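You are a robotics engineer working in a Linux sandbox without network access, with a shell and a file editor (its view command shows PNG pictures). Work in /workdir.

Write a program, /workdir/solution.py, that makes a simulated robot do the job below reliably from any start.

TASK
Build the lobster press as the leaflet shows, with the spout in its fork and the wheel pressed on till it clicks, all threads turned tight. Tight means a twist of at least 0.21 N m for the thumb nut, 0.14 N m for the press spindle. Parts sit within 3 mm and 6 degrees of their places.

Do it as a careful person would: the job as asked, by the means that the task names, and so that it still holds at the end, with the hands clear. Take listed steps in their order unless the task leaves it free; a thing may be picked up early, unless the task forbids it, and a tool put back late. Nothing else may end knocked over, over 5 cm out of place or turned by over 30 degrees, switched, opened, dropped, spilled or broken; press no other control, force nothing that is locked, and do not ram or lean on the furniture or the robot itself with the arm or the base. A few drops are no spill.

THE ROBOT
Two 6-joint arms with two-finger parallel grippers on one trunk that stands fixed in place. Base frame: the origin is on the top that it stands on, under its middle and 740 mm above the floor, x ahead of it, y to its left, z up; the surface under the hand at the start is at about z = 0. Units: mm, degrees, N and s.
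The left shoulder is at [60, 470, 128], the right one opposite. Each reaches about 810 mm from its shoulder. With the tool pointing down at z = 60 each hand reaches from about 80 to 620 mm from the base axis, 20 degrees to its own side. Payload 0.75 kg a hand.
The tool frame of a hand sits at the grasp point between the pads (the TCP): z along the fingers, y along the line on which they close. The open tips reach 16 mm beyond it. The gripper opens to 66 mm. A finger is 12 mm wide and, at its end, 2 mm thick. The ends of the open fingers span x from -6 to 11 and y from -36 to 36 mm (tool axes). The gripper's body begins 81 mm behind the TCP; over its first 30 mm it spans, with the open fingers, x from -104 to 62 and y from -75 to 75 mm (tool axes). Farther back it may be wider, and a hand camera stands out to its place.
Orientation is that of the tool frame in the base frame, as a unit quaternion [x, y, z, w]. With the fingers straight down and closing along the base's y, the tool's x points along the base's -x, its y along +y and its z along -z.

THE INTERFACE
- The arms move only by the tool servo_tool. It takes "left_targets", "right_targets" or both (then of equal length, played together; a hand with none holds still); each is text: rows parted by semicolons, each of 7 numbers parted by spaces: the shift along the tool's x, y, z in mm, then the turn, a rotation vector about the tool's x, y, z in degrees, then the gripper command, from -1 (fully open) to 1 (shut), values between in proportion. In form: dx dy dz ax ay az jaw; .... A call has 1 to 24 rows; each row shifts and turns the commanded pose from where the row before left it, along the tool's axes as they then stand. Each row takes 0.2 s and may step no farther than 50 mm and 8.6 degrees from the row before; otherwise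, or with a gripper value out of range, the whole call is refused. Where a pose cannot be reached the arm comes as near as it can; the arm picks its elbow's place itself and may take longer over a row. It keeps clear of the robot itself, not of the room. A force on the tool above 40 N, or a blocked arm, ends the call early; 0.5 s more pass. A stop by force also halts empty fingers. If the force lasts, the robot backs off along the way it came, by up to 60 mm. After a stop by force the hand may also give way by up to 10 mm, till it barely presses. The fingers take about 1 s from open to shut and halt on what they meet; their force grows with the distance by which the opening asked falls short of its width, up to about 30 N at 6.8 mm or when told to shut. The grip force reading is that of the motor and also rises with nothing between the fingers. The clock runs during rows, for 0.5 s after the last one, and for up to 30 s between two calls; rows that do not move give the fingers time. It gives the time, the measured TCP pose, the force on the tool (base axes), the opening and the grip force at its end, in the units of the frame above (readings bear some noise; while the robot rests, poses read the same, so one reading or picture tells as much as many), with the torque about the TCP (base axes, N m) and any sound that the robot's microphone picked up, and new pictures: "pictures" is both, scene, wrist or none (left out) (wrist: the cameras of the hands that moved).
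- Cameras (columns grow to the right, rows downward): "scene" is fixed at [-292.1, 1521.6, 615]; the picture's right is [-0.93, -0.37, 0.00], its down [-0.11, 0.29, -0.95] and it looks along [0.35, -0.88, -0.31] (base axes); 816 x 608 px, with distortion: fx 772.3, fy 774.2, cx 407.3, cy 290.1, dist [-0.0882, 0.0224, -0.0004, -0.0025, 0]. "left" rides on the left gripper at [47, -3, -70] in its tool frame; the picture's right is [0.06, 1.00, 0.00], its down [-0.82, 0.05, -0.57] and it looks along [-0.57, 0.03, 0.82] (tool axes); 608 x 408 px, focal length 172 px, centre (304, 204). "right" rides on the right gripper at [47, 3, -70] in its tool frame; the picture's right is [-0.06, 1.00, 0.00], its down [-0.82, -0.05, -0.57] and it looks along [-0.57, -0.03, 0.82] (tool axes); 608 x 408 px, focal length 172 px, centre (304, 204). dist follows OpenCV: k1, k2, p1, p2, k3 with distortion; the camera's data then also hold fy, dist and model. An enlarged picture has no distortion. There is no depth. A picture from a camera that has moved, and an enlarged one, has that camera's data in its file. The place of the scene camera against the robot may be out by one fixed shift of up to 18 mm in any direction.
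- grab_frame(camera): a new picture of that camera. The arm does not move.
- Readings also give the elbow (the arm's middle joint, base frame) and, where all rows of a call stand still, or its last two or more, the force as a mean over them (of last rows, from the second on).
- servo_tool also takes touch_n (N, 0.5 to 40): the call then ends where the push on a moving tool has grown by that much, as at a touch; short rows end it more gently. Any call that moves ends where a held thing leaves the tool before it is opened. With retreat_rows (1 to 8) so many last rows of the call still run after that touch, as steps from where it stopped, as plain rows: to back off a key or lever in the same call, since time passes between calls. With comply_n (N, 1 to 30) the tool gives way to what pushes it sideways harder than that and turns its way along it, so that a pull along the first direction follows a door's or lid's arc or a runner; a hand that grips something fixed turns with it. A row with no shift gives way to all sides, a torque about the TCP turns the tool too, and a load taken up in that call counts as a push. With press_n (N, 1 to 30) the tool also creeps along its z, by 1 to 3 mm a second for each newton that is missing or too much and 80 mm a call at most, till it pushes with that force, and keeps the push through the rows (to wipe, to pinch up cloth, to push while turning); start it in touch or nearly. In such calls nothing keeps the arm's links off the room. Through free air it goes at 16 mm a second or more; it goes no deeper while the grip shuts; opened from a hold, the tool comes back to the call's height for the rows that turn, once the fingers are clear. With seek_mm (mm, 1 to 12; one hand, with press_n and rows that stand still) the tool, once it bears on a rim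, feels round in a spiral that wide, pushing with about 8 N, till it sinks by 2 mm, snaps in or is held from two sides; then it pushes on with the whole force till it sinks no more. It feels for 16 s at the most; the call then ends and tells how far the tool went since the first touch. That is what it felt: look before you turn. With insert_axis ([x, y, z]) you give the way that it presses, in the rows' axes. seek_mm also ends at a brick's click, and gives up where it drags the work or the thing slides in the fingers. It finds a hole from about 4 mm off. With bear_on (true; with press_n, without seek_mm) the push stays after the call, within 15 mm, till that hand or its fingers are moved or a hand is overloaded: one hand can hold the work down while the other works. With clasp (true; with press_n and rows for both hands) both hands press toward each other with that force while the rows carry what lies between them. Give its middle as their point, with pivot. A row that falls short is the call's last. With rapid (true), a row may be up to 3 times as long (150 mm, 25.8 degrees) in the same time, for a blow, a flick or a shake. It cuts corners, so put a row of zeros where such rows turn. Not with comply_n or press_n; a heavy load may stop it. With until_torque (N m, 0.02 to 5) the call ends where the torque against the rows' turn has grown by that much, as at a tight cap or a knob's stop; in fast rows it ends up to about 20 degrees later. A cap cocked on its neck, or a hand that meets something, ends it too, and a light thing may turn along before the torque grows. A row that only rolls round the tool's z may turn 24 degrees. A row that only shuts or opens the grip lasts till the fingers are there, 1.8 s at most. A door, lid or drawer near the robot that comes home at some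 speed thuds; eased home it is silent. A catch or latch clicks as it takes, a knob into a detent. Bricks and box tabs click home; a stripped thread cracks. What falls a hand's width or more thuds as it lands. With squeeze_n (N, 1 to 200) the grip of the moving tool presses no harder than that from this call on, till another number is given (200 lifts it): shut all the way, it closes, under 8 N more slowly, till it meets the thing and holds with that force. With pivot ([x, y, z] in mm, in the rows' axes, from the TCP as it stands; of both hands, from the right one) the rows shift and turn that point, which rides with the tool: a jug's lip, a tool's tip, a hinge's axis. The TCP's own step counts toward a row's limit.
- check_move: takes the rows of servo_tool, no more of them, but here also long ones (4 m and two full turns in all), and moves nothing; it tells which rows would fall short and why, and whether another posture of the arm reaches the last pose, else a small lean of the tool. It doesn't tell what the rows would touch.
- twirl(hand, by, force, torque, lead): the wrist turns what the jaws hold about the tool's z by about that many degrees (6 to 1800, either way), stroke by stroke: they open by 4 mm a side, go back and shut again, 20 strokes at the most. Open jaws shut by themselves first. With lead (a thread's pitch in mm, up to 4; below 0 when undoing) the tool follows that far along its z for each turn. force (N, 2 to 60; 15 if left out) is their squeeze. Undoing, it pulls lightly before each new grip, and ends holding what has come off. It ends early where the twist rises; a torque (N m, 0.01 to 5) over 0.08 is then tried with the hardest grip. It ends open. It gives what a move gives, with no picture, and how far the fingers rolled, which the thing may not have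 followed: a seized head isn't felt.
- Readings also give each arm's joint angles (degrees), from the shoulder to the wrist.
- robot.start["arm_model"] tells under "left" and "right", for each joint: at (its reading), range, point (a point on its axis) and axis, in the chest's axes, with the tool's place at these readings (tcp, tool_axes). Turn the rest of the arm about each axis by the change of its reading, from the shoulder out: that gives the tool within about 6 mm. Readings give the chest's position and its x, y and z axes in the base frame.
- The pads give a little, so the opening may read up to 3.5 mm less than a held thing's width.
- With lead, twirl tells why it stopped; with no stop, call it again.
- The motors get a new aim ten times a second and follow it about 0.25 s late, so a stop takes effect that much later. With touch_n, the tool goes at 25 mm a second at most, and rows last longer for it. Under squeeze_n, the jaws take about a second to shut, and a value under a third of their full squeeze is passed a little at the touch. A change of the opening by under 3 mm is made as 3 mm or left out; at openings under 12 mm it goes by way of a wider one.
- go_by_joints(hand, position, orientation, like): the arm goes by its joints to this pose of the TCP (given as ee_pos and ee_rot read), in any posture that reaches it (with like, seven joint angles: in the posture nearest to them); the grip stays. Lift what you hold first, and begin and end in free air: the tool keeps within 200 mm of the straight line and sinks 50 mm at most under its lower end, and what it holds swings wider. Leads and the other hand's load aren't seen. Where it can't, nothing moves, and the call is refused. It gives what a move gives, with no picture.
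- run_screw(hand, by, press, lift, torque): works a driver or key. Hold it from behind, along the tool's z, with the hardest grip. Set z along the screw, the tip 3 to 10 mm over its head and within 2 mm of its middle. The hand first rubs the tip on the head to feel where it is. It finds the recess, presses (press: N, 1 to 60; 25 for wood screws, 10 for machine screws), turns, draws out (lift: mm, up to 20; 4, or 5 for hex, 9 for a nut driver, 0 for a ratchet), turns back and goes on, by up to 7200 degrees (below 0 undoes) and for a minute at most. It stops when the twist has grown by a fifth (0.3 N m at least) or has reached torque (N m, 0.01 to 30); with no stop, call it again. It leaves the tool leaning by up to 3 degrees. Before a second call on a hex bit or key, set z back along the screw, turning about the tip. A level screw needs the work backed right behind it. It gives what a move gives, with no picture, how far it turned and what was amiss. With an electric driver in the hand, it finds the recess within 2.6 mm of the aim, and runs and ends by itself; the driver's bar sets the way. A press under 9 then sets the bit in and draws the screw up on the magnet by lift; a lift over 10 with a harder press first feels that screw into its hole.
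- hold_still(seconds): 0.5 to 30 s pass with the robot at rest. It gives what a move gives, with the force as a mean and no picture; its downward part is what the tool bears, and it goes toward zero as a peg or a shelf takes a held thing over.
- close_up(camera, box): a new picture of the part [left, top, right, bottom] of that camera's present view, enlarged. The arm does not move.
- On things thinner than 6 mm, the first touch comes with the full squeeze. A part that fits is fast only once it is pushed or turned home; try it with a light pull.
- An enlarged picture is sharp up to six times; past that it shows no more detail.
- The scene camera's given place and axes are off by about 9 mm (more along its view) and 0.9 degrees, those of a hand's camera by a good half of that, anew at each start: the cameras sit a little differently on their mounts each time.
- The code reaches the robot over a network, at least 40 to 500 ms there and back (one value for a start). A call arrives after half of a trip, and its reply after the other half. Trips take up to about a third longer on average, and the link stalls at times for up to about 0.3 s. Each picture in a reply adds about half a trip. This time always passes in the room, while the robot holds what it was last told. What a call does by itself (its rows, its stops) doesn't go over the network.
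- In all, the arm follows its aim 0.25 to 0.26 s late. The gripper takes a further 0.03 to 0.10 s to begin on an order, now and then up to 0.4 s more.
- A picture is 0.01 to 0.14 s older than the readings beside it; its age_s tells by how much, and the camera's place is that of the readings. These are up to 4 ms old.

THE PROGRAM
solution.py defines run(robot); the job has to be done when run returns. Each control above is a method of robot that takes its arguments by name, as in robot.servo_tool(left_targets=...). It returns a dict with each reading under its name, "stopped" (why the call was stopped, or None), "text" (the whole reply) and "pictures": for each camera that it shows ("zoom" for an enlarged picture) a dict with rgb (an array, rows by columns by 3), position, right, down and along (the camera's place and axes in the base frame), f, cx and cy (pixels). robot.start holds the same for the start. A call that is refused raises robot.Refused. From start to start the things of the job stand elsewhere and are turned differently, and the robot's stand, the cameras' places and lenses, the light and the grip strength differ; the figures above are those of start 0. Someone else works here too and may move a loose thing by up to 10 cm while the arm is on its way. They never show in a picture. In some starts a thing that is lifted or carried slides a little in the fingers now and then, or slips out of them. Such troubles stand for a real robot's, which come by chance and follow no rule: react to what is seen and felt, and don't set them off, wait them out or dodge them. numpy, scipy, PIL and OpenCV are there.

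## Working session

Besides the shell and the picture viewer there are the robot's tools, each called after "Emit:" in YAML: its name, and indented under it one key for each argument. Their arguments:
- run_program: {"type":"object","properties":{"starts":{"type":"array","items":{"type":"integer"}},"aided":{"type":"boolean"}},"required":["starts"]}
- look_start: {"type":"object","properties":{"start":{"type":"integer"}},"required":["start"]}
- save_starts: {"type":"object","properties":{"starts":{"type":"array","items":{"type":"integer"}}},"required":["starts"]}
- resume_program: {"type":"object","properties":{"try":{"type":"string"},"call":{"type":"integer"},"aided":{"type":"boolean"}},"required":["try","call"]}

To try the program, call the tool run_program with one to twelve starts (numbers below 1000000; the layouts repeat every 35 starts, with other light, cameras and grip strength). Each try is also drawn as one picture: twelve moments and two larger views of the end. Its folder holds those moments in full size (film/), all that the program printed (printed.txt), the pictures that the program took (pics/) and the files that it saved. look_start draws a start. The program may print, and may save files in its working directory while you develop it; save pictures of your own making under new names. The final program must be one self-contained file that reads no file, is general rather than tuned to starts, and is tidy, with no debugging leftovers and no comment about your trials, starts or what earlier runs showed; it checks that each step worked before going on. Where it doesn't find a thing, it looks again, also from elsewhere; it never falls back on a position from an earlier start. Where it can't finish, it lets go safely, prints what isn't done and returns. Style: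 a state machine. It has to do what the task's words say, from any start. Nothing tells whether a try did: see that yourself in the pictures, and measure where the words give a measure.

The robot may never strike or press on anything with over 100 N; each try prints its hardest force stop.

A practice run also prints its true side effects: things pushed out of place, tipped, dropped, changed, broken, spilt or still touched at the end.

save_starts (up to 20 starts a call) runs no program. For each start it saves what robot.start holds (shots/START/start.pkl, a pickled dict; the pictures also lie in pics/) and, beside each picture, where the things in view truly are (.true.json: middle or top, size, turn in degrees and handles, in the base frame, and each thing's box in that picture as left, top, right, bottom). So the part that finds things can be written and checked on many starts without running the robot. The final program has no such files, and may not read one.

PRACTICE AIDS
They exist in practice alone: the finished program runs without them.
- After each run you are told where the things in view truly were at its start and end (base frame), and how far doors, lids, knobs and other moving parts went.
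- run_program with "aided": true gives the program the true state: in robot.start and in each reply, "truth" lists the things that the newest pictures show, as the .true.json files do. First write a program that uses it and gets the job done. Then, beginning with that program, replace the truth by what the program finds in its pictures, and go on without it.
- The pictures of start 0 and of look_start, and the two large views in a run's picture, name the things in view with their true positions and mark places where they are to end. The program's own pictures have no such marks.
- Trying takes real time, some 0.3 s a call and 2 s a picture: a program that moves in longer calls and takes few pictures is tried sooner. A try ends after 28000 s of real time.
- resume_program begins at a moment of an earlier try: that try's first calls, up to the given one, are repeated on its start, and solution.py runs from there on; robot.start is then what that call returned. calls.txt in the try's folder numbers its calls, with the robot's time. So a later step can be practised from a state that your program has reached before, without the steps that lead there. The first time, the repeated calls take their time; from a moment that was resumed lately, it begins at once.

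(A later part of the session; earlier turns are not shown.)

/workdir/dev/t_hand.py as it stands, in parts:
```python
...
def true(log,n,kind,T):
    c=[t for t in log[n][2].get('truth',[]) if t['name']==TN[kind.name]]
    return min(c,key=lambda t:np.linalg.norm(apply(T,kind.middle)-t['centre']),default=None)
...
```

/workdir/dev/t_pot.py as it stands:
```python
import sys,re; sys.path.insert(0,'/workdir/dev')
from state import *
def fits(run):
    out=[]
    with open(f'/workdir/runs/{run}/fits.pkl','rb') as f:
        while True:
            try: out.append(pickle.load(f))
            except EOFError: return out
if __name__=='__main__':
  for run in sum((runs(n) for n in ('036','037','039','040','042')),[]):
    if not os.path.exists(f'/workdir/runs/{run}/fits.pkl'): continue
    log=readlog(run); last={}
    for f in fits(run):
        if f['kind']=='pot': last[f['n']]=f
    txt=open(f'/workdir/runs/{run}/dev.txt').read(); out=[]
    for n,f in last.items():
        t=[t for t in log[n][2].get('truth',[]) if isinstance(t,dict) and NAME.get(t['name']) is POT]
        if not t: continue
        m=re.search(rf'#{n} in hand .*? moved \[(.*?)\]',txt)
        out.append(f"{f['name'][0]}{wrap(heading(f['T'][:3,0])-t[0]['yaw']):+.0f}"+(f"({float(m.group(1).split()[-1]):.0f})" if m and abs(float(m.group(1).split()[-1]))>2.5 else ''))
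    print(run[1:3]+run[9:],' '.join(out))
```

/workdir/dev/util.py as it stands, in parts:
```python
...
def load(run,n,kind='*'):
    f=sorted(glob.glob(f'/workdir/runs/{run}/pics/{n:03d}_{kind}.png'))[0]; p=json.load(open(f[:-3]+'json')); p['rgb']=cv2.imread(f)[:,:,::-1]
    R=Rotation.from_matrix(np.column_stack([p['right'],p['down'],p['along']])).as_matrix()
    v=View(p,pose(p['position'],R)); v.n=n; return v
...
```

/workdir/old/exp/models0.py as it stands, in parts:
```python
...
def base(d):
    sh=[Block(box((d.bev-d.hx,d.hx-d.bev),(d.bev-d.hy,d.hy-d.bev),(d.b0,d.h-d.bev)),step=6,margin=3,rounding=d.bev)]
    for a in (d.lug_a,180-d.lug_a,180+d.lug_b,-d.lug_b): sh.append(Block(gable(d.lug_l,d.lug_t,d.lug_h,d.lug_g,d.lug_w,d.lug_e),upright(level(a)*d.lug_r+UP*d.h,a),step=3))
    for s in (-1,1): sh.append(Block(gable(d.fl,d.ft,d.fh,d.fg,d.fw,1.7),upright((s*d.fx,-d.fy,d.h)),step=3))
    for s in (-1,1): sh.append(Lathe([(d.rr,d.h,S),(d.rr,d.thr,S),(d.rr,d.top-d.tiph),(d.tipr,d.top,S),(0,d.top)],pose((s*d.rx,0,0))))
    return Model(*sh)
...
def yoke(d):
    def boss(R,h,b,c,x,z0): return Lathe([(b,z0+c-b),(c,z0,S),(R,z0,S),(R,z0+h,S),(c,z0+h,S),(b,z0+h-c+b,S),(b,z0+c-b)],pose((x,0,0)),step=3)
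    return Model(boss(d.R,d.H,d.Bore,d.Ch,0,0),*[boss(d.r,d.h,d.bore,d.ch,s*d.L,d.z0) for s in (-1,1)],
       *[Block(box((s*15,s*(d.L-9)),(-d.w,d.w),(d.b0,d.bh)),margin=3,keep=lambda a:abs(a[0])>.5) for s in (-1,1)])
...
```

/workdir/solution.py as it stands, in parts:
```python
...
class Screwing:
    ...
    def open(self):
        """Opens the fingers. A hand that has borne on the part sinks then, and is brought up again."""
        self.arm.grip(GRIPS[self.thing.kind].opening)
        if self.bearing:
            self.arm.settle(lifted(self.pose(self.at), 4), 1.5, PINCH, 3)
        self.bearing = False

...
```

Emit:
run_program:
  starts: [89,90,91,93,94,95,100,101,102,103,104,105]

```text
start 89: the program ran to its end; ended at 1549 s after 726 calls; force stops 0; side effects: none; picture: runs/047_start89/film.png
truly, at the start (base frame, mm): press base middle [370.0, 83.0, 92.0], turned 169.0 degrees; juice pot middle [295.0, 391.0, 35.0], turned -90.0 degrees; shell basket middle [263.0, 274.0, 46.0], turned -90.0 degrees; plunger middle [421.0, 396.0, 25.0], turned -90.0 degrees; column middle [453.0, -125.0, 72.0], turned -90.0 degrees; column middle [453.0, -200.0, 72.0], turned -90.0 degrees; yoke middle [368.0, -200.0, 25.0], turned -90.0 degrees; thumb nut middle [282.0, -190.0, 18.0], turned 0.0 degrees; thumb nut middle [299.0, -339.0, 14.0], turned 74.0 degrees; press spindle middle [396.0, -65.0, 17.0], turned 74.0 degrees; hand wheel middle [401.0, 278.0, 19.0], turned -90.0 degrees; peg drainer middle [363.0, -200.0, 17.0], turned -90.0 degrees; pot tray middle [333.0, 336.0, 8.0], turned -90.0 degrees; lobster press leaflet middle [621.0, 85.0, 133.0], turned -91.0 degrees
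truly, at the end (base frame, mm): press base middle [370.0, 82.0, 92.0], turned 169.0 degrees; juice pot middle [371.0, 85.0, 53.0], turned 170.0 degrees; shell basket middle [371.0, 82.0, 68.0], turned -28.0 degrees; plunger middle [372.0, 83.0, 111.0], turned 15.0 degrees; column middle [454.0, 67.0, 90.0], turned -116.0 degrees; column middle [287.0, 98.0, 90.0], turned -11.0 degrees; yoke middle [371.0, 82.0, 168.0], turned -11.0 degrees; thumb nut middle [287.0, 98.0, 185.0], turned 52.0 degrees; thumb nut middle [454.0, 67.0, 185.0], turned 73.0 degrees; press spindle middle [371.0, 82.0, 173.0], turned -72.0 degrees; hand wheel middle [371.0, 82.0, 213.0], turned -160.0 degrees; pot tray middle [332.0, 337.0, 8.0], turned -90.0 degrees; napkin middle [310.0, 641.0, 16.0], its own corners [[349.0, 653.0, 1.0], [399.0, 598.0, 15.0], [298.0, 469.0, 1.0], [214.0, 746.0, 1.0]], 37% lying open; peg drainer middle [362.0, -200.0, 17.0], turned -90.0 degrees
check: the plunger does not show on its seat
The press is built.

start 90: the program ran to its end; ended at 1276 s after 628 calls; force stops 0; side effects: none; picture: runs/047_start90/film.png
truly, at the start (base frame, mm): press base middle [336.0, 70.0, 92.0], turned 28.0 degrees; juice pot middle [312.0, 391.0, 35.0], turned -89.0 degrees; shell basket middle [311.0, 256.0, 46.0], turned 91.0 degrees; plunger middle [438.0, 398.0, 25.0], turned -89.0 degrees; column middle [451.0, -131.0, 72.0], turned -91.0 degrees; column middle [449.0, -206.0, 72.0], turned -91.0 degrees; yoke middle [364.0, -204.0, 25.0], turned -91.0 degrees; thumb nut middle [291.0, -113.0, 18.0], turned -71.0 degrees; thumb nut middle [473.0, -265.0, 18.0], turned -101.0 degrees; press spindle middle [258.0, -121.0, 19.0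], turned 45.0 degrees; hand wheel middle [420.0, 280.0, 19.0], turned -89.0 degrees; peg drainer middle [359.0, -204.0, 17.0], turned -91.0 degrees; pot tray middle [351.0, 337.0, 8.0], turned -89.0 degrees; lobster press leaflet middle [628.0, 131.0, 133.0], turned -89.0 degrees
truly, at the end (base frame, mm): press base middle [336.0, 70.0, 92.0], turned 28.0 degrees; juice pot middle [338.0, 66.0, 53.0], turned 28.0 degrees; shell basket middle [337.0, 70.0, 68.0], turned 164.0 degrees; plunger middle [337.0, 70.0, 111.0], turned -61.0 degrees; column middle [412.0, 109.0, 90.0], turned 56.0 degrees; column middle [261.0, 30.0, 90.0], turned -62.0 degrees; yoke middle [337.0, 70.0, 168.0], turned 28.0 degrees; thumb nut middle [261.0, 30.0, 185.0], turned 126.0 degrees; thumb nut middle [411.0, 110.0, 185.0], turned 29.0 degrees; press spindle middle [337.0, 70.0, 173.0], turned -103.0 degrees; hand wheel middle [337.0, 70.0, 213.0], turned 179.0 degrees; pot tray middle [350.0, 338.0, 8.0], turned -89.0 degrees; napkin middle [310.0, 641.0, 16.0], its own corners [[349.0, 653.0, 1.0], [399.0, 598.0, 15.0], [298.0, 469.0, 1.0], [214.0, 746.0, 1.0]], 37% lying open; peg drainer middle [359.0, -204.0, 17.0], turned -91.0 degrees; lobster press leaflet middle [628.0, 131.0, 133.0], turned -89.0 degrees
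take: the spindle is not where it was
The press is built.

start 91: the program ran to its end; ended at 1292 s after 681 calls; force stops 0; side effects: none; picture: runs/047_start91/film.png
truly, at the start (base frame, mm): press base middle [368.0, 37.0, 92.0], turned -170.0 degrees; juice pot middle [324.0, 391.0, 35.0], turned -89.0 degrees; shell basket middle [294.0, 274.0, 46.0], turned -89.0 degrees; plunger middle [449.0, 399.0, 25.0], turned -89.0 degrees; column middle [456.0, -117.0, 72.0], turned -89.0 degrees; column middle [457.0, -192.0, 72.0], turned -89.0 degrees; yoke middle [372.0, -193.0, 25.0], turned -89.0 degrees; thumb nut middle [301.0, -293.0, 18.0], turned -158.0 degrees; thumb nut middle [274.0, -188.0, 18.0], turned 25.0 degrees; press spindle middle [309.0, -99.0, 19.0], turned -19.0 degrees; hand wheel middle [434.0, 265.0, 19.0], turned -119.0 degrees; pot tray middle [362.0, 338.0, 8.0], turned -89.0 degrees; lobster press leaflet middle [627.0, 87.0, 133.0], turned -88.0 degrees; peg drainer middle [367.0, -193.0, 17.0], turned -89.0 degrees
truly, at the end (base frame, mm): press base middle [368.0, 37.0, 92.0], turned -170.0 degrees; juice pot middle [367.0, 39.0, 53.0], turned -169.0 degrees; shell basket middle [368.0, 36.0, 68.0], turned 29.0 degrees; plunger middle [368.0, 37.0, 111.0], turned -3.0 degrees; column middle [284.0, 22.0, 90.0], turned 13.0 degrees; column middle [452.0, 52.0, 90.0], turned -93.0 degrees; yoke middle [369.0, 37.0, 168.0], turned 10.0 degrees; thumb nut middle [452.0, 52.0, 185.0], turned 169.0 degrees; thumb nut middle [284.0, 21.0, 185.0], turned -121.0 degrees; press spindle middle [369.0, 37.0, 173.0], turned -60.0 degrees; hand wheel middle [369.0, 37.0, 213.0], turned -169.0 degrees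; pot tray middle [362.0, 338.0, 8.0], turned -89.0 degrees; napkin middle [310.0, 641.0, 16.0], its own corners [[349.0, 653.0, 1.0], [399.0, 598.0, 15.0], [298.0, 469.0, 1.0], [214.0, 746.0, 1.0]], 37% lying open; peg drainer middle [367.0, -194.0, 17.0], turned -89.0 degrees
carry: a part slipped out of the right hand
The press is built.

start 93: the program ran to its end; ended at 1163 s after 616 calls; force stops 0; side effects: none; picture: runs/047_start93/film.png
truly, at the start (base frame, mm): press base middle [272.0, 77.0, 92.0], turned 36.0 degrees; juice pot middle [298.0, 399.0, 35.0], turned -91.0 degrees; shell basket middle [278.0, 279.0, 46.0], turned -105.0 degrees; plunger middle [424.0, 402.0, 25.0], turned -91.0 degrees; column middle [453.0, -125.0, 72.0], turned -90.0 degrees; column middle [453.0, -200.0, 72.0], turned -90.0 degrees; yoke middle [295.0, -109.0, 20.0], turned -2.0 degrees; thumb nut middle [430.0, -59.0, 14.0], turned -12.0 degrees; thumb nut middle [487.0, -340.0, 14.0], turned 176.0 degrees; press spindle middle [287.0, -294.0, 19.0], turned 36.0 degrees; hand wheel middle [403.0, 285.0, 19.0], turned -91.0 degrees; peg drainer middle [363.0, -200.0, 17.0], turned -90.0 degrees; pot tray middle [335.0, 344.0, 8.0], turned -91.0 degrees; lobster press leaflet middle [623.0, 70.0, 133.0], turned -90.0 degrees
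truly, at the end (base frame, mm): press base middle [272.0, 77.0, 92.0], turned 36.0 degrees; juice pot middle [273.0, 76.0, 53.0], turned 37.0 degrees; shell basket middle [272.0, 78.0, 68.0], turned -20.0 degrees; plunger middle [272.0, 78.0, 111.0], turned -48.0 degrees; column middle [341.0, 127.0, 90.0], turned -61.0 degrees; column middle [204.0, 27.0, 90.0], turned -49.0 degrees; yoke middle [273.0, 77.0, 168.0], turned 36.0 degrees; thumb nut middle [204.0, 26.0, 185.0], turned -35.0 degrees; thumb nut middle [340.0, 127.0, 185.0], turned -174.0 degrees; press spindle middle [273.0, 77.0, 173.0], turned -80.0 degrees; hand wheel middle [273.0, 77.0, 213.0], turned 40.0 degrees; pot tray middle [335.0, 344.0, 8.0], turned -91.0 degrees; napkin middle [309.0, 642.0, 15.0], its own corners [[349.0, 653.0, 1.0], [399.0, 598.0, 15.0], [298.0, 469.0, 0.0], [214.0, 746.0, 1.0]], 37% lying open; peg drainer middle [362.0, -201.0, 17.0], turned -90.0 degrees
The press is built.

start 94: the program ran to its end; ended at 1209 s after 636 calls; force stops 1, the hardest at 40 N; side effects: none; picture: runs/047_start94/film.png
truly, at the start (base frame, mm): press base middle [240.0, 67.0, 92.0], turned -160.0 degrees; juice pot middle [316.0, 395.0, 35.0], turned -93.0 degrees; shell basket middle [262.0, 262.0, 46.0], turned -6.0 degrees; plunger middle [442.0, 393.0, 25.0], turned -93.0 degrees; column middle [446.0, -112.0, 72.0], turned -90.0 degrees; column middle [447.0, -187.0, 72.0], turned -90.0 degrees; yoke middle [382.0, -196.0, 25.0], turned 101.0 degrees; thumb nut middle [286.0, -296.0, 18.0], turned -44.0 degrees; thumb nut middle [308.0, -178.0, 18.0], turned -174.0 degrees; press spindle middle [450.0, -52.0, 17.0], turned 81.0 degrees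; hand wheel middle [416.0, 277.0, 19.0], turned -93.0 degrees; peg drainer middle [357.0, -187.0, 17.0], turned -90.0 degrees; pot tray middle [351.0, 338.0, 8.0], turned -93.0 degrees; lobster press leaflet middle [623.0, -7.0, 133.0], turned -87.0 degrees
truly, at the end (base frame, mm): press base middle [240.0, 67.0, 92.0], turned -160.0 degrees; juice pot middle [239.0, 69.0, 53.0], turned -160.0 degrees; shell basket middle [239.0, 66.0, 68.0], turned -16.0 degrees; plunger middle [241.0, 67.0, 111.0], turned -73.0 degrees; column middle [160.0, 39.0, 90.0], turned 36.0 degrees; column middle [321.0, 97.0, 90.0], turned -9.0 degrees; yoke middle [240.0, 67.0, 168.0], turned 20.0 degrees; thumb nut middle [160.0, 38.0, 185.0], turned 172.0 degrees; thumb nut middle [320.0, 96.0, 185.0], turned -136.0 degrees; press spindle middle [240.0, 67.0, 173.0], turned -34.0 degrees; hand wheel middle [240.0, 67.0, 213.0], turned -39.0 degrees; pot tray middle [351.0, 338.0, 8.0], turned -93.0 degrees; napkin middle [310.0, 641.0, 16.0], its own corners [[349.0, 653.0, 1.0], [399.0, 598.0, 15.0], [298.0, 469.0, 1.0], [214.0, 746.0, 1.0]], 37% lying open; peg drainer middle [356.0, -188.0, 17.0], turned -90.0 degrees
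The press is built.

start 95: the program ran to its end; ended at 1125 s after 631 calls; force stops 0; side effects: none; picture: runs/047_start95/film.png
truly, at the start (base frame, mm): press base middle [340.0, 69.0, 92.0], turned -179.0 degrees; juice pot middle [269.0, 365.0, 36.0], turned -104.0 degrees; shell basket middle [263.0, 255.0, 46.0], turned -98.0 degrees; plunger middle [438.0, 352.0, 25.0], turned -98.0 degrees; column middle [453.0, -125.0, 72.0], turned -90.0 degrees; column middle [453.0, -200.0, 72.0], turned -90.0 degrees; yoke middle [368.0, -200.0, 25.0], turned -90.0 degrees; thumb nut middle [316.0, -134.0, 18.0], turned -29.0 degrees; thumb nut middle [275.0, -294.0, 18.0], turned 142.0 degrees; press spindle middle [505.0, -305.0, 17.0], turned 35.0 degrees; hand wheel middle [401.0, 239.0, 19.0], turned -98.0 degrees; peg drainer middle [363.0, -200.0, 17.0], turned -90.0 degrees; pot tray middle [342.0, 306.0, 8.0], turned -98.0 degrees; lobster press leaflet middle [617.0, 26.0, 133.0], turned -89.0 degrees
truly, at the end (base frame, mm): press base middle [340.0, 69.0, 92.0], turned -179.0 degrees; juice pot middle [339.0, 72.0, 53.0], turned -179.0 degrees; shell basket middle [338.0, 69.0, 68.0], turned -51.0 degrees; plunger middle [338.0, 68.0, 111.0], turned 83.0 degrees; column middle [425.0, 71.0, 90.0], turned -104.0 degrees; column middle [255.0, 67.0, 90.0], turned 23.0 degrees; yoke middle [340.0, 69.0, 168.0], turned 1.0 degrees; thumb nut middle [255.0, 67.0, 185.0], turned -71.0 degrees; thumb nut middle [425.0, 71.0, 185.0], turned 116.0 degrees; press spindle middle [340.0, 69.0, 173.0], turned -74.0 degrees; hand wheel middle [340.0, 69.0, 213.0], turned -178.0 degrees; pot tray middle [341.0, 306.0, 8.0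], turned -99.0 degrees; napkin middle [310.0, 641.0, 16.0], its own corners [[349.0, 653.0, 1.0], [399.0, 598.0, 15.0], [298.0, 469.0, 1.0], [214.0, 746.0, 1.0]], 37% lying open; peg drainer middle [362.0, -201.0, 17.0], turned -90.0 degrees
The press is built.

start 100: the program ran to its end; ended at 1422 s after 665 calls; force stops 0; side effects: none; picture: runs/047_start100/film.png
truly, at the start (base frame, mm): press base middle [270.0, 48.0, 92.0], turned -161.0 degrees; juice pot middle [325.0, 395.0, 35.0], turned -90.0 degrees; shell basket middle [317.0, 278.0, 46.0], turned 105.0 degrees; plunger middle [451.0, 400.0, 25.0], turned -90.0 degrees; column middle [309.0, -115.0, 72.0], turned -1.0 degrees; column middle [384.0, -116.0, 72.0], turned -1.0 degrees; yoke middle [391.0, -330.0, 23.0], turned -105.0 degrees; thumb nut middle [285.0, -293.0, 18.0], turned 159.0 degrees; thumb nut middle [216.0, -213.0, 14.0], turned 41.0 degrees; press spindle middle [488.0, -83.0, 19.0], turned 84.0 degrees; hand wheel middle [448.0, 250.0, 20.0], turned -90.0 degrees; peg drainer middle [382.0, -206.0, 17.0], turned -1.0 degrees; pot tray middle [363.0, 340.0, 8.0], turned -90.0 degrees; lobster press leaflet middle [623.0, 70.0, 133.0], turned -90.0 degrees
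truly, at the end (base frame, mm): press base middle [270.0, 48.0, 92.0], turned -161.0 degrees; juice pot middle [269.0, 50.0, 53.0], turned -161.0 degrees; shell basket middle [270.0, 47.0, 68.0], turned 163.0 degrees; plunger middle [271.0, 48.0, 111.0], turned 109.0 degrees; column middle [189.0, 21.0, 90.0], turned -3.0 degrees; column middle [351.0, 76.0, 90.0], turned -17.0 degrees; yoke middle [270.0, 48.0, 168.0], turned -161.0 degrees; thumb nut middle [190.0, 21.0, 185.0], turned 90.0 degrees; thumb nut middle [351.0, 75.0, 185.0], turned 61.0 degrees; press spindle middle [270.0, 48.0, 173.0], turned -20.0 degrees; hand wheel middle [270.0, 48.0, 213.0], turned 170.0 degrees; pot tray middle [363.0, 340.0, 8.0], turned -90.0 degrees; napkin middle [310.0, 641.0, 16.0], its own corners [[349.0, 653.0, 1.0], [399.0, 598.0, 15.0], [298.0, 469.0, 1.0], [214.0, 746.0, 1.0]], 37% lying open; peg drainer middle [380.0, -207.0, 17.0], turned -1.0 degrees
take: the nut is not where it was
The press is built.

start 101: the program ran to its end; ended at 1390 s after 714 calls; force stops 0; side effects: none; picture: runs/047_start101/film.png
truly, at the start (base frame, mm): press base middle [320.0, 32.0, 92.0], turned 2.0 degrees; juice pot middle [325.0, 395.0, 35.0], turned -90.0 degrees; shell basket middle [293.0, 278.0, 46.0], turned -90.0 degrees; plunger middle [451.0, 400.0, 25.0], turned -90.0 degrees; column middle [447.0, -120.0, 72.0], turned -87.0 degrees; column middle [451.0, -195.0, 72.0], turned -87.0 degrees; yoke middle [331.0, -194.0, 21.0], turned -91.0 degrees; thumb nut middle [244.0, -172.0, 18.0], turned 132.0 degrees; thumb nut middle [250.0, -252.0, 18.0], turned -45.0 degrees; press spindle middle [387.0, -337.0, 16.0], turned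 -67.0 degrees; hand wheel middle [445.0, 201.0, 17.0], turned 123.0 degrees; peg drainer middle [361.0, -200.0, 17.0], turned -87.0 degrees; lobster press leaflet middle [623.0, 70.0, 133.0], turned -90.0 degrees; pot tray middle [363.0, 340.0, 8.0], turned -90.0 degrees
truly, at the end (base frame, mm): press base middle [320.0, 32.0, 92.0], turned 2.0 degrees; juice pot middle [319.0, 30.0, 53.0], turned 3.0 degrees; shell basket middle [320.0, 34.0, 68.0], turned -27.0 degrees; plunger middle [319.0, 34.0, 111.0], turned 53.0 degrees; column middle [235.0, 29.0, 90.0], turned 21.0 degrees; column middle [405.0, 36.0, 90.0], turned -66.0 degrees; yoke middle [320.0, 33.0, 168.0], turned -178.0 degrees; thumb nut middle [235.0, 29.0, 185.0], turned -147.0 degrees; thumb nut middle [405.0, 36.0, 185.0], turned -167.0 degrees; press spindle middle [320.0, 33.0, 173.0], turned -121.0 degrees; hand wheel middle [320.0, 33.0, 213.0], turned -27.0 degrees; pot tray middle [363.0, 341.0, 8.0], turned -90.0 degrees; napkin middle [310.0, 641.0, 16.0], its own corners [[349.0, 653.0, 1.0], [399.0, 598.0, 15.0], [298.0, 469.0, 1.0], [214.0, 746.0, 1.0]], 37% lying open; peg drainer middle [361.0, -199.0, 17.0], turned -87.0 degrees
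check: the plunger does not show on its seat
take: a part slipped out of the left hand
take: a part slipped out of the right hand
The press is built.

start 102: the program ran to its end; ended at 1238 s after 652 calls; force stops 0; side effects: none; picture: runs/047_start102/film.png
truly, at the start (base frame, mm): press base middle [324.0, 66.0, 92.0], turned 155.0 degrees; juice pot middle [316.0, 387.0, 35.0], turned -86.0 degrees; shell basket middle [291.0, 268.0, 46.0], turned -86.0 degrees; plunger middle [441.0, 400.0, 25.0], turned -86.0 degrees; column middle [453.0, -125.0, 72.0], turned -90.0 degrees; column middle [453.0, -200.0, 72.0], turned -90.0 degrees; yoke middle [354.0, -254.0, 25.0], turned 102.0 degrees; thumb nut middle [304.0, -98.0, 18.0], turned -177.0 degrees; thumb nut middle [283.0, -190.0, 18.0], turned -21.0 degrees; press spindle middle [478.0, -296.0, 19.0], turned 84.0 degrees; hand wheel middle [403.0, 286.0, 19.0], turned -88.0 degrees; pot tray middle [357.0, 334.0, 8.0], turned -86.0 degrees; peg drainer middle [363.0, -200.0, 17.0], turned -90.0 degrees; lobster press leaflet middle [626.0, 55.0, 133.0], turned -88.0 degrees
truly, at the end (base frame, mm): press base middle [324.0, 66.0, 92.0], turned 155.0 degrees; juice pot middle [326.0, 69.0, 53.0], turned 155.0 degrees; shell basket middle [324.0, 66.0, 68.0], turned -55.0 degrees; plunger middle [322.0, 67.0, 111.0], turned 71.0 degrees; column middle [401.0, 30.0, 90.0], turned 26.0 degrees; column middle [247.0, 103.0, 90.0], turned 4.0 degrees; yoke middle [324.0, 67.0, 168.0], turned 155.0 degrees; thumb nut middle [247.0, 103.0, 185.0], turned 143.0 degrees; thumb nut middle [401.0, 30.0, 185.0], turned -142.0 degrees; press spindle middle [324.0, 67.0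, 173.0], turned -98.0 degrees; hand wheel middle [324.0, 67.0, 213.0], turned -175.0 degrees; pot tray middle [357.0, 334.0, 8.0], turned -86.0 degrees; napkin middle [310.0, 641.0, 16.0], its own corners [[349.0, 653.0, 1.0], [399.0, 598.0, 15.0], [298.0, 469.0, 1.0], [214.0, 746.0, 1.0]], 37% lying open; peg drainer middle [363.0, -200.0, 17.0], turned -90.0 degrees
The press is built.

start 103: the program ran to its end; ended at 1209 s after 651 calls; force stops 0; side effects: none; picture: runs/047_start103/film.png
truly, at the start (base frame, mm): press base middle [247.0, 68.0, 92.0], turned 18.0 degrees; juice pot middle [325.0, 395.0, 35.0], turned -90.0 degrees; shell basket middle [293.0, 278.0, 46.0], turned -90.0 degrees; plunger middle [451.0, 400.0, 25.0], turned -90.0 degrees; column middle [453.0, -125.0, 72.0], turned -90.0 degrees; column middle [453.0, -200.0, 72.0], turned -90.0 degrees; yoke middle [409.0, -76.0, 24.0], turned -177.0 degrees; thumb nut middle [279.0, -121.0, 18.0], turned 9.0 degrees; thumb nut middle [422.0, -298.0, 18.0], turned -123.0 degrees; press spindle middle [528.0, -319.0, 15.0], turned -3.0 degrees; hand wheel middle [442.0, 249.0, 20.0], turned -142.0 degrees; peg drainer middle [363.0, -200.0, 17.0], turned -90.0 degrees; pot tray middle [363.0, 340.0, 8.0], turned -90.0 degrees; lobster press leaflet middle [632.0, 76.0, 133.0], turned -91.0 degrees
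truly, at the end (base frame, mm): press base middle [247.0, 68.0, 92.0], turned 18.0 degrees; juice pot middle [249.0, 64.0, 53.0], turned 19.0 degrees; shell basket middle [247.0, 67.0, 68.0], turned -24.0 degrees; plunger middle [247.0, 68.0, 111.0], turned -72.0 degrees; column middle [328.0, 94.0, 90.0], turned -11.0 degrees; column middle [167.0, 42.0, 90.0], turned 34.0 degrees; yoke middle [248.0, 68.0, 168.0], turned -162.0 degrees; thumb nut middle [328.0, 94.0, 185.0], turned -82.0 degrees; thumb nut middle [167.0, 41.0, 185.0], turned -163.0 degrees; press spindle middle [248.0, 68.0, 173.0], turned 45.0 degrees; hand wheel middle [248.0, 68.0, 213.0], turned -102.0 degrees; pot tray middle [363.0, 340.0, 8.0], turned -90.0 degrees; napkin middle [310.0, 641.0, 16.0], its own corners [[349.0, 653.0, 1.0], [399.0, 598.0, 15.0], [298.0, 469.0, 1.0], [214.0, 746.0, 1.0]], 37% lying open; peg drainer middle [362.0, -201.0, 17.0], turned -90.0 degrees
The press is built.

start 104: the program ran to its end; ended at 1156 s after 627 calls; force stops 0; side effects: none; picture: runs/047_start104/film.png
truly, at the start (base frame, mm): press base middle [235.0, 63.0, 92.0], turned 28.0 degrees; juice pot middle [320.0, 397.0, 35.0], turned -90.0 degrees; shell basket middle [287.0, 280.0, 46.0], turned -90.0 degrees; plunger middle [446.0, 401.0, 25.0], turned -90.0 degrees; column middle [453.0, -125.0, 72.0], turned -90.0 degrees; column middle [453.0, -200.0, 72.0], turned -90.0 degrees; yoke middle [368.0, -200.0, 25.0], turned -90.0 degrees; thumb nut middle [246.0, -127.0, 18.0], turned 165.0 degrees; thumb nut middle [278.0, -281.0, 18.0], turned 47.0 degrees; press spindle middle [504.0, -314.0, 17.0], turned -39.0 degrees; hand wheel middle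 [425.0, 283.0, 19.0], turned -90.0 degrees; peg drainer middle [363.0, -200.0, 17.0], turned -90.0 degrees; pot tray middle [357.0, 342.0, 8.0], turned -90.0 degrees; lobster press leaflet middle [616.0, 31.0, 133.0], turned -88.0 degrees
truly, at the end (base frame, mm): press base middle [235.0, 63.0, 92.0], turned 28.0 degrees; juice pot middle [237.0, 62.0, 53.0], turned 28.0 degrees; shell basket middle [235.0, 63.0, 68.0], turned -21.0 degrees; plunger middle [235.0, 64.0, 111.0], turned -64.0 degrees; column middle [310.0, 104.0, 90.0], turned -18.0 degrees; column middle [159.0, 24.0, 90.0], turned 26.0 degrees; yoke middle [235.0, 64.0, 168.0], turned -152.0 degrees; thumb nut middle [310.0, 103.0, 185.0], turned 81.0 degrees; thumb nut middle [160.0, 24.0, 185.0], turned -148.0 degrees; press spindle middle [235.0, 64.0, 173.0], turned -72.0 degrees; hand wheel middle [235.0, 64.0, 213.0], turned 28.0 degrees; pot tray middle [356.0, 343.0, 8.0], turned -90.0 degrees; napkin middle [310.0, 641.0, 16.0], its own corners [[349.0, 653.0, 1.0], [399.0, 598.0, 15.0], [298.0, 469.0, 1.0], [214.0, 746.0, 1.0]], 37% lying open; peg drainer middle [362.0, -201.0, 17.0], turned -90.0 degrees
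The press is built.

start 105: the program ran to its end; ended at 1217 s after 588 calls; force stops 0; side effects: none; picture: runs/047_start105/film.png
truly, at the start (base frame, mm): press base middle [272.0, 55.0, 92.0], turned 161.0 degrees; juice pot middle [267.0, 390.0, 36.0], turned -80.0 degrees; shell basket middle [279.0, 267.0, 46.0], turned -91.0 degrees; plunger middle [440.0, 385.0, 25.0], turned -91.0 degrees; column middle [453.0, -125.0, 72.0], turned -90.0 degrees; column middle [453.0, -200.0, 72.0], turned -90.0 degrees; yoke middle [368.0, -200.0, 25.0], turned -90.0 degrees; thumb nut middle [293.0, -305.0, 18.0], turned -49.0 degrees; thumb nut middle [277.0, -197.0, 18.0], turned 88.0 degrees; press spindle middle [418.0, -318.0, 19.0], turned -100.0 degrees; hand wheel middle [402.0, 261.0, 19.0], turned -174.0 degrees; peg drainer middle [363.0, -200.0, 17.0], turned -90.0 degrees; pot tray middle [351.0, 327.0, 8.0], turned -91.0 degrees; lobster press leaflet middle [615.0, -12.0, 133.0], turned -89.0 degrees
truly, at the end (base frame, mm): press base middle [272.0, 55.0, 92.0], turned 161.0 degrees; juice pot middle [274.0, 57.0, 53.0], turned 162.0 degrees; shell basket middle [273.0, 55.0, 68.0], turned -68.0 degrees; plunger middle [272.0, 54.0, 111.0], turned 68.0 degrees; column middle [193.0, 83.0, 90.0], turned -8.0 degrees; column middle [353.0, 28.0, 90.0], turned -82.0 degrees; yoke middle [273.0, 55.0, 168.0], turned 161.0 degrees; thumb nut middle [353.0, 28.0, 185.0], turned 109.0 degrees; thumb nut middle [192.0, 83.0, 185.0], turned 48.0 degrees; press spindle middle [273.0, 55.0, 173.0], turned -87.0 degrees; hand wheel middle [273.0, 55.0, 213.0], turned 131.0 degrees; pot tray middle [350.0, 328.0, 8.0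], turned -91.0 degrees; napkin middle [310.0, 641.0, 16.0], its own corners [[349.0, 653.0, 1.0], [399.0, 598.0, 15.0], [298.0, 469.0, 1.0], [214.0, 746.0, 1.0]], 37% lying open; peg drainer middle [368.0, -199.0, 17.0], turned -90.0 degrees
The press is built.
```

```bash
cd /workdir; md5sum solution.py; ls dev; ls runs/047_start89; grep -n "POT\b\|SEAT\|spout\|fork" solution.py | head -40
```

```text
a3e252e1e23e7c42a926f0750f8f6e60  solution.py
a_geom.py
b.sh
b_kin.py
c_arm.py
caldata.pkl
caldata2.pkl
calls.py
cam.pkl
carries.py
cp.sh
d_parts.py
df.py
dimfit.py
e_room.py
f.sh
f_calib.py
fake.py
final.py
fing.pkl
fits.py
g_find.py
h_grip.py
hooks.py
i_work.py
j_screw.py
k_job.py
lg.sh
lint.py
mk.py
mont.py
rec.py
show.py
slips.py
state.py
stats.py
sub.py
t_aim.py
t_centre.py
t_find.py
t_grade.py
t_hand.py
t_hand2.py
t_pin.py
t_plan.py
t_pot.py
t_recheck.py
t_regrade.py
t_spin.py
t_swing.py
truthroom.py
util.py
x1.py
x2.py
x3.py
x4.py
calls.txt
film
film.png
pics
printed.txt
solution.py
894:    fork = [gable(pose((x, -56, PLATE_TOP)), 6, 2.9, 16.3, 20, 1.3) for x in (-10.5, 10.5)]
899:    return Kind("base", [plate, *lugs, *fork, *(Lathe(rod, pose((x, 0, 0))) for x in ends)], solids, period=360)
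905:    spout = Lathe([(5.7, 46), (5.7, 68), (0, 68)], pose((0, 0, 15), about((1, 0, 0), 90)))
907:    return Kind("pot", [body, handle, spout], solids, BRASS, weight=3.4)
989:BASE, POT, BASKET, PLUNGER, COLUMN = base_kind(), pot_kind(), basket_kind(), plunger_kind(), column_kind()
991:POT_ENDS = Model(*POT.model.shapes[1:])
992:STACKED = (POT, BASKET, PLUNGER)
1357:FALLEN = {POT: (0, 13, 90), BASKET: (0, 13, 90), PLUNGER: (0, 13, 125), COLUMN: (0, 90), YOKE: (0,),
1451:        if kind is POT:
1471:    SIDES = {"left": (310, TRAY, (POT, WHEEL, PLUNGER, BASKET)),
1650:    POT: pot_grips(42, range(-24, 25, 12)),
1660:SPARE_GRIPS[POT].append(pot_grips(50, (-52, -40, 40, 52)))
1723:    if thing.kind is POT:
1774:        yaws = (-6, 0, 6) if kind in (POT, YOKE, WHEEL) or thing.tilt > 45 else (0,)
1782:        if kind is POT:
2201:STEPS = [Step(POT, 22, 12, 40), Step(BASKET, 26, 58, 30), Step(PLUNGER, 90, 20, 30),
```

```bash
cd /workdir; cat > /tmp/chk047.py <<'E'
import numpy as np
# base(x,y,yaw), pot(x,y,yaw), basket, plunger, col, col, yoke(x,y,yaw), nut, nut, spindle, wheel
D={
89:[(370,82,169),(371,85,170),(371,82),(372,83),(454,67),(287,98),(371,82,-11),(287,98),(454,67),(371,82),(371,82)],
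90:[(336,70,28),(338,66,28),(337,70),(337,70),(412,109),(261,30),(337,70,28),(261,30),(411,110),(337,70),(337,70)],
91:[(368,37,-170),(367,39,-169),(368,36),(368,37),(284,22),(452,52),(369,37,10),(452,52),(284,21),(369,37),(369,37)],
93:[(272,77,36),(273,76,37),(272,78),(272,78),(341,127),(204,27),(273,77,36),(204,26),(340,127),(273,77),(273,77)],
94:[(240,67,-160),(239,69,-160),(239,66),(241,67),(160,39),(321,97),(240,67,20),(160,38),(320,96),(240,67),(240,67)],
95:[(340,69,-179),(339,72,-179),(338,69),(338,68),(425,71),(255,67),(340,69,1),(255,67),(425,71),(340,69),(340,69)],
100:[(270,48,-161),(269,50,-161),(270,47),(271,48),(189,21),(351,76),(270,48,-161),(190,21),(351,75),(270,48),(270,48)],
101:[(320,32,2),(319,30,3),(320,34),(319,34),(235,29),(405,36),(320,33,-178),(235,29),(405,36),(320,33),(320,33)],
102:[(324,66,155),(326,69,155),(324,66),(322,67),(401,30),(247,103),(324,67,155),(247,103),(401,30),(324,67),(324,67)],
103:[(247,68,18),(249,64,19),(247,67),(247,68),(328,94),(167,42),(248,68,-162),(328,94),(167,41),(248,68),(248,68)],
104:[(235,63,28),(237,62,28),(235,63),(235,64),(310,104),(159,24),(235,64,-152),(310,103),(160,24),(235,64),(235,64)],
105:[(272,55,161),(274,57,162),(273,55),(272,54),(193,83),(353,28),(273,55,161),(353,28),(192,83),(273,55),(273,55)],
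}
for s,d in D.items():
    b=np.array(d[0][:2],float); y=np.radians(d[0][2]); R=np.array([[np.cos(y),np.sin(y)],[-np.sin(y),np.cos(y)]])
    c=np.mean([d[0][:2],np.mean([d[4],d[5]],0),np.mean([d[7],d[8]],0),d[6][:2]],0)
    loc=lambda p:(R@(np.array(p[:2])-c))
    print(s,'pot',loc(d[1]).round(1),'yaw',d[1][2]-d[0][2],'basket %.1f plunger %.1f'%(np.linalg.norm(loc(d[2])),np.linalg.norm(loc(d[3]))),
      'cols',[round(float(np.linalg.norm(np.abs(loc(p))-[85,0])),1) for p in d[4:6]],'spindle %.1f wheel %.1f'%(np.linalg.norm(loc(d[9])),np.linalg.norm(loc(d[10]))))
E
python3 /tmp/chk047.py
```

```text
89 pot [ 0.  -2.8] yaw 1 basket 0.6 plunger 1.7 cols [1.0, 0.5] spindle 0.6 wheel 0.6
90 pot [-0.4 -4.2] yaw 0 basket 0.6 plunger 0.6 cols [1.0, 0.3] spindle 0.6 wheel 0.6
91 pot [ 0.9 -2.3] yaw 1 basket 0.9 plunger 0.3 cols [0.6, 0.4] spindle 0.8 wheel 0.8
93 pot [-0.  -1.1] yaw 1 basket 1.2 plunger 1.2 cols [0.2, 0.4] spindle 0.6 wheel 0.6
94 pot [ 0.5 -2. ] yaw 0 basket 1.7 plunger 0.9 cols [0.9, 1.2] spindle 0.3 wheel 0.3
95 pot [ 0.9 -3. ] yaw 0 basket 2.0 plunger 2.2 cols [0.5, 0.5] spindle 0.0 wheel 0.0
100 pot [ 0.5 -2.1] yaw 0 basket 1.1 plunger 0.9 cols [0.9, 0.5] spindle 0.2 wheel 0.2
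101 pot [-1.1 -2.5] yaw 1 basket 1.5 plunger 1.8 cols [0.5, 0.5] spindle 0.5 wheel 0.5
102 pot [-0.8 -3.1] yaw 0 basket 0.5 plunger 2.1 cols [0.6, 0.6] spindle 0.5 wheel 0.5
103 pot [ 0.2 -4.1] yaw 1 basket 1.0 plunger 0.5 cols [0.4, 0.5] spindle 0.5 wheel 0.5
104 pot [ 1.1 -2.4] yaw 0 basket 0.6 plunger 0.4 cols [0.5, 0.9] spindle 0.4 wheel 0.4
105 pot [-0.7 -2.1] yaw 1 basket 0.5 plunger 1.4 cols [0.7, 0.4] spindle 0.5 wheel 0.5
```

View /workdir/runs/047_start101/film.png

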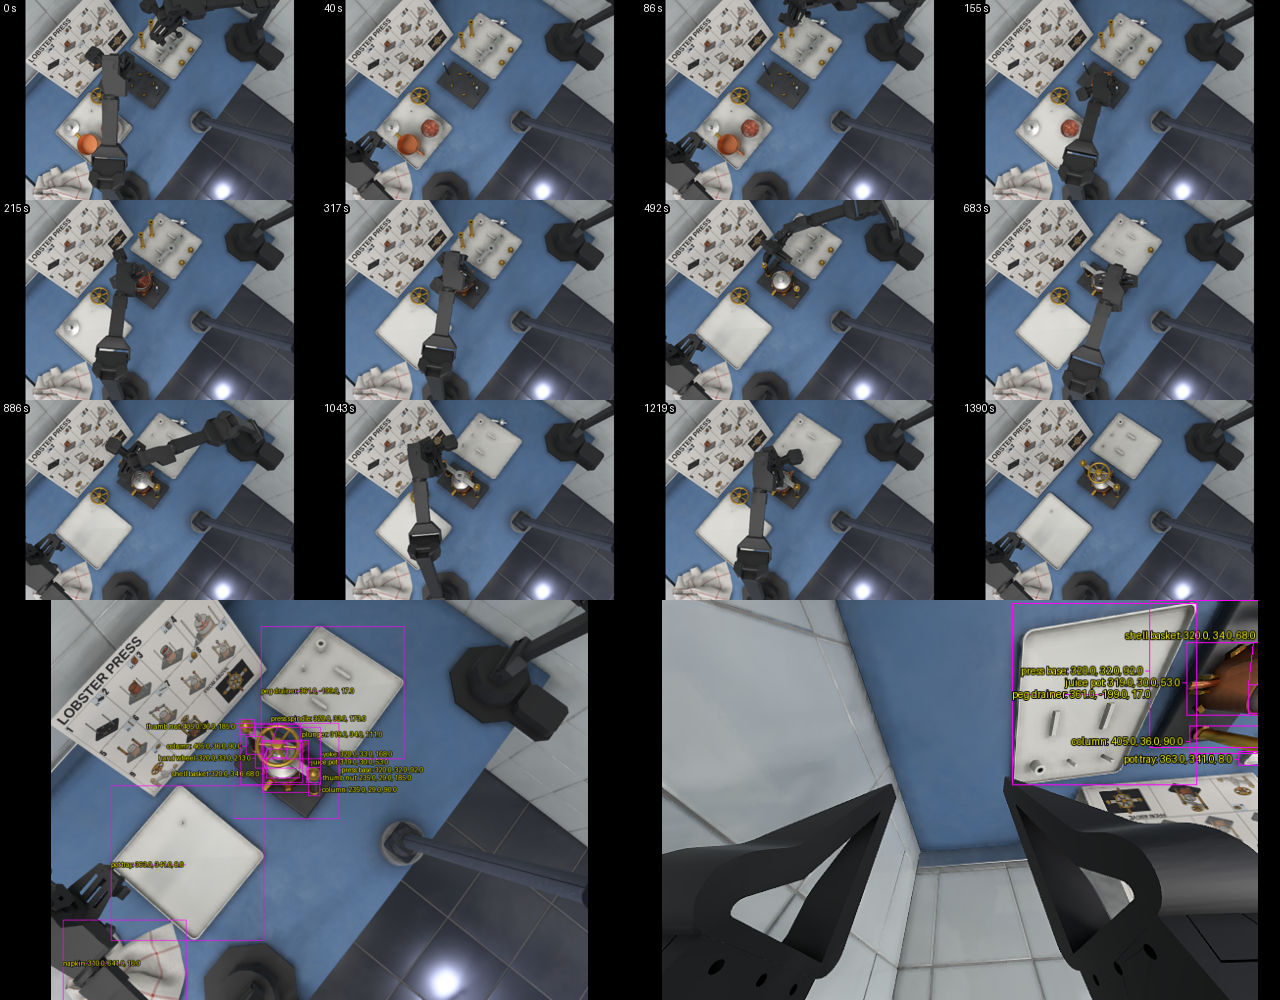

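```bash
cd /workdir; sed -n 886,910p solution.py; python3 - <<'E'
import json,glob
f=sorted(glob.glob('shots/0/**/*.true.json',recursive=True))
print(f)
d=json.load(open(f[0]))
items=d if isinstance(d,list) else d.get('things',d)
for t in items:
    if isinstance(t,dict) and ('pot' in t.get('name','') or 'base' in t.get('name','')): print(t)
E
grep -n -i "pot" dev/truthroom.py dev/util.py dev/t_pot.py | head -20
```

```text
    """A lug with a chamfered top."""
    corners = box((-thickness, thickness), (-length, length), (0, shoulder))
    return Block(corners + box((-ridge, ridge), (1.7 - length, length - 1.7), (height,)), frame, step=3)


def base_kind():
    plate = Block(box((-104.6, 104.6), (-60.5, 60.5), (7.9, PLATE_TOP - 4.8)), step=6, margin=2, rounding=4.8)
    lugs = [gable(upright(level(a) * 50.75 + UP * PLATE_TOP, a), 8, 3.8, 6.5, 10, 2) for a in (45, 135, 218, -38)]
    fork = [gable(pose((x, -56, PLATE_TOP)), 6, 2.9, 16.3, 20, 1.3) for x in (-10.5, 10.5)]
    rod = [(3.9, PLATE_TOP, SHARP), (3.9, 171.2, SHARP), (3.9, ROD_TOP - 2), (2.9, ROD_TOP, SHARP), (0, ROD_TOP)]
    ends = (-ROD_SPAN, ROD_SPAN)
    solids = [cuboid((-110, 110), (-66, 66), (0, PLATE_TOP)), tube(47, 56, 0, 32),
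              cuboid((-14, 14), (-62, -50), (0, 42)), *(drum(4, 0, ROD_TOP, x) for x in ends)]
    return Kind("base", [plate, *lugs, *fork, *(Lathe(rod, pose((x, 0, 0))) for x in ends)], solids, period=360)


def pot_kind():
    body = Lathe([(0, 0), (46, 0, SHARP), (46, 62, SHARP), (43, 62, SHARP), (43, 4), (0, 4)])
    handle = Block(box((-4.4, 4.4), (47.5, 72), (44.5, 57.3)), margin=1, step=2.5, rounding=2)
    spout = Lathe([(5.7, 46), (5.7, 68), (0, 68)], pose((0, 0, 15), about((1, 0, 0), 90)))
    solids = [tube(43, 46, 0, 62), cuboid((-6, 6), (46, 73), (43, 60)), cuboid((-6, 6), (-84, -46), (6, 22))]
    return Kind("pot", [body, handle, spout], solids, BRASS, weight=3.4)


def basket_kind():
['shots/0/pics/000_left.true.json', 'shots/0/pics/000_right.true.json', 'shots/0/pics/000_scene.true.json']
{'name': 'press base', 'centre': [272.0, 55.0, 92.0], 'size': [220.0, 132.0, 184.0], 'yaw': 161.0, 'tilt': 0, 'foot_top_z': [0.0, 184.0], 'box': [160, 0, 283, 176]}
{'name': 'juice pot', 'centre': [267.0, 390.0, 36.0], 'size': [92.0, 156.0, 62.0], 'yaw': -80.0, 'tilt': 1, 'foot_top_z': [4.0, 68.0], 'box': [406, 11, 507, 146]}
{'name': 'pot tray', 'centre': [351.0, 327.0, 8.0], 'size': [250.0, 270.0, 16.0], 'yaw': -91.0, 'tilt': 0, 'foot_top_z': [0.0, 16.0], 'box': [310, 33, 476, 200]}
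dev/truthroom.py:1:NAME={'lobster press leaflet':LEAFLET,'pot tray':TRAY,'peg drainer':DRAINER,'juice pot':POT,'shell basket':BASKET,'plunger':PLUNGER,'hand wheel':WHEEL,'column':COLUMN,'yoke':YOKE,'press spindle':SPINDLE,'thumb nut':NUT,'press base':BASE}
dev/t_pot.py:14:        if f['kind']=='pot': last[f['n']]=f
dev/t_pot.py:17:        t=[t for t in log[n][2].get('truth',[]) if isinstance(t,dict) and NAME.get(t['name']) is POT]
```

```bash
cd /workdir; for r in runs/046_* runs/047_*; do echo "== $r: $(tr '\n' '|' < $r/printed.txt)"; done; echo; grep -n -i "force\|stopped" runs/047_start94/calls.txt | grep -v "twirl" | head -5; head -5 runs/047_start94/calls.txt | cut -c1-300
```

```text
== runs/046_start71: The press is built.|
== runs/046_start73: The press is built.|
== runs/046_start74: carry: a part slipped out of the left hand|take: the fingers missed the wheel|The press is built.|
== runs/046_start76: check: the basket does not show on its seat|take: the fingers missed the nut|The press is built.|
== runs/046_start77: The press is built.|
== runs/046_start80: The press is built.|
== runs/046_start81: The press is built.|
== runs/046_start82: The press is built.|
== runs/046_start84: carry: the yoke does not come to rest on its seat|carry: the yoke does not come to rest on its seat|carry: a part slipped out of the left hand|The press is built.|
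== runs/046_start85: carry: a part slipped out of the left hand|The press is built.|
== runs/046_start86: The press is built.|
== runs/046_start88: take: the fingers missed the nut|carry: a part slipped out of the right hand|The press is built.|
== runs/047_start100: take: the nut is not where it was|The press is built.|
== runs/047_start101: check: the plunger does not show on its seat|take: a part slipped out of the left hand|take: a part slipped out of the right hand|The press is built.|
== runs/047_start102: The press is built.|
== runs/047_start103: The press is built.|
== runs/047_start104: The press is built.|
== runs/047_start105: The press is built.|
== runs/047_start89: check: the plunger does not show on its seat|The press is built.|
== runs/047_start90: take: the spindle is not where it was|The press is built.|
== runs/047_start91: carry: a part slipped out of the right hand|The press is built.|
== runs/047_start93: The press is built.|
== runs/047_start94: The press is built.|
== runs/047_start95: The press is built.|

1 0.9 s servo_tool
2 1.1 s grab_frame
3 2.7 s servo_tool
4 2.9 s grab_frame
5 5.6 s servo_tool
```

```bash
cd /workdir; cat dev/truthroom.py; echo ----; cat dev/t_pot.py; echo ----; grep -n "juice pot" dev/*.py | cut -c1-260
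```

```text
NAME={'lobster press leaflet':LEAFLET,'pot tray':TRAY,'peg drainer':DRAINER,'juice pot':POT,'shell basket':BASKET,'plunger':PLUNGER,'hand wheel':WHEEL,'column':COLUMN,'yoke':YOKE,'press spindle':SPINDLE,'thumb nut':NUT,'press base':BASE}
def true_things(start):
    import json
    out=[]
    for t in json.load(open(f'/workdir/shots/{start%35}/pics/000_scene.true.json'))['things']:
        k=NAME.get(t['name'])
        if k is None: continue
        R=about(UP,t['yaw']); c=np.array(t['centre'])
        if k is SPINDLE and t['tilt']>45: R=SPIN.get(start%35,1)
        if k is SPINDLE and t['tilt']>45: R=about(UP,t['yaw']+90*R)@about((0,1,0),t['tilt'])
        T=pose(c-R@k.middle,R)
        if k in (BASE,TRAY,DRAINER,LEAFLET): T[:3,3]=[*c[:2],0]
        out.append(Thing(k,T))
    return out
SPIN={}
----
import sys,re; sys.path.insert(0,'/workdir/dev')
from state import *
def fits(run):
    out=[]
    with open(f'/workdir/runs/{run}/fits.pkl','rb') as f:
        while True:
            try: out.append(pickle.load(f))
            except EOFError: return out
if __name__=='__main__':
  for run in sum((runs(n) for n in ('036','037','039','040','042')),[]):
    if not os.path.exists(f'/workdir/runs/{run}/fits.pkl'): continue
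    log=readlog(run); last={}
    for f in fits(run):
        if f['kind']=='pot': last[f['n']]=f
    txt=open(f'/workdir/runs/{run}/dev.txt').read(); out=[]
    for n,f in last.items():
        t=[t for t in log[n][2].get('truth',[]) if isinstance(t,dict) and NAME.get(t['name']) is POT]
        if not t: continue
        m=re.search(rf'#{n} in hand .*? moved \[(.*?)\]',txt)
        out.append(f"{f['name'][0]}{wrap(heading(f['T'][:3,0])-t[0]['yaw']):+.0f}"+(f"({float(m.group(1).split()[-1]):.0f})" if m and abs(float(m.group(1).split()[-1]))>2.5 else ''))
    print(run[1:3]+run[9:],' '.join(out))
----
dev/final.py:17:    if '-k' in sys.argv: print(L['juice pot'],L['thumb nut']); break
dev/final.py:19:    for nm,off in (('juice pot',(0,-2.8)),('shell basket',(0,0)),('plunger',(0,0)),('column',(85,0)),('yoke',(0,0)),('thumb nut',(85,0)),('press spindle',(0,0)),('hand wheel',(0,0))):
dev/final.py:22:            out.append(f"{nm.split()[-1][:3]} {np.linalg.norm(p-o):.1f}/{t['centre'][2]:.0f}"+(f"/y{(t['yaw']-yaw+180)%360-180:.1f}" if nm=='juice pot' else '')+(f"/t{t['tilt']}" if t['tilt']>1 else ''))
dev/t_centre.py:4:KIND={'basket':BASKET,'plunger':PLUNGER,'pot':POT}; TN={'basket':'shell basket','plunger':'plunger','pot':'juice pot'}
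dev/t_swing.py:19:        B=tr(ns,'press base'); t0=tr(f['n'],'shell basket'); t1=tr(ns,'shell basket'); pot=tr(ns,'juice pot')
dev/truthroom.py:1:NAME={'lobster press leaflet':LEAFLET,'pot tray':TRAY,'peg drainer':DRAINER,'juice pot':POT,'shell basket':BASKET,'plunger':PLUNGER,'hand wheel':WHEEL,'column':COLUMN,'yoke':YOKE,'press spindle':SPINDLE,'thumb nut':NUT,'press base':BASE}
```

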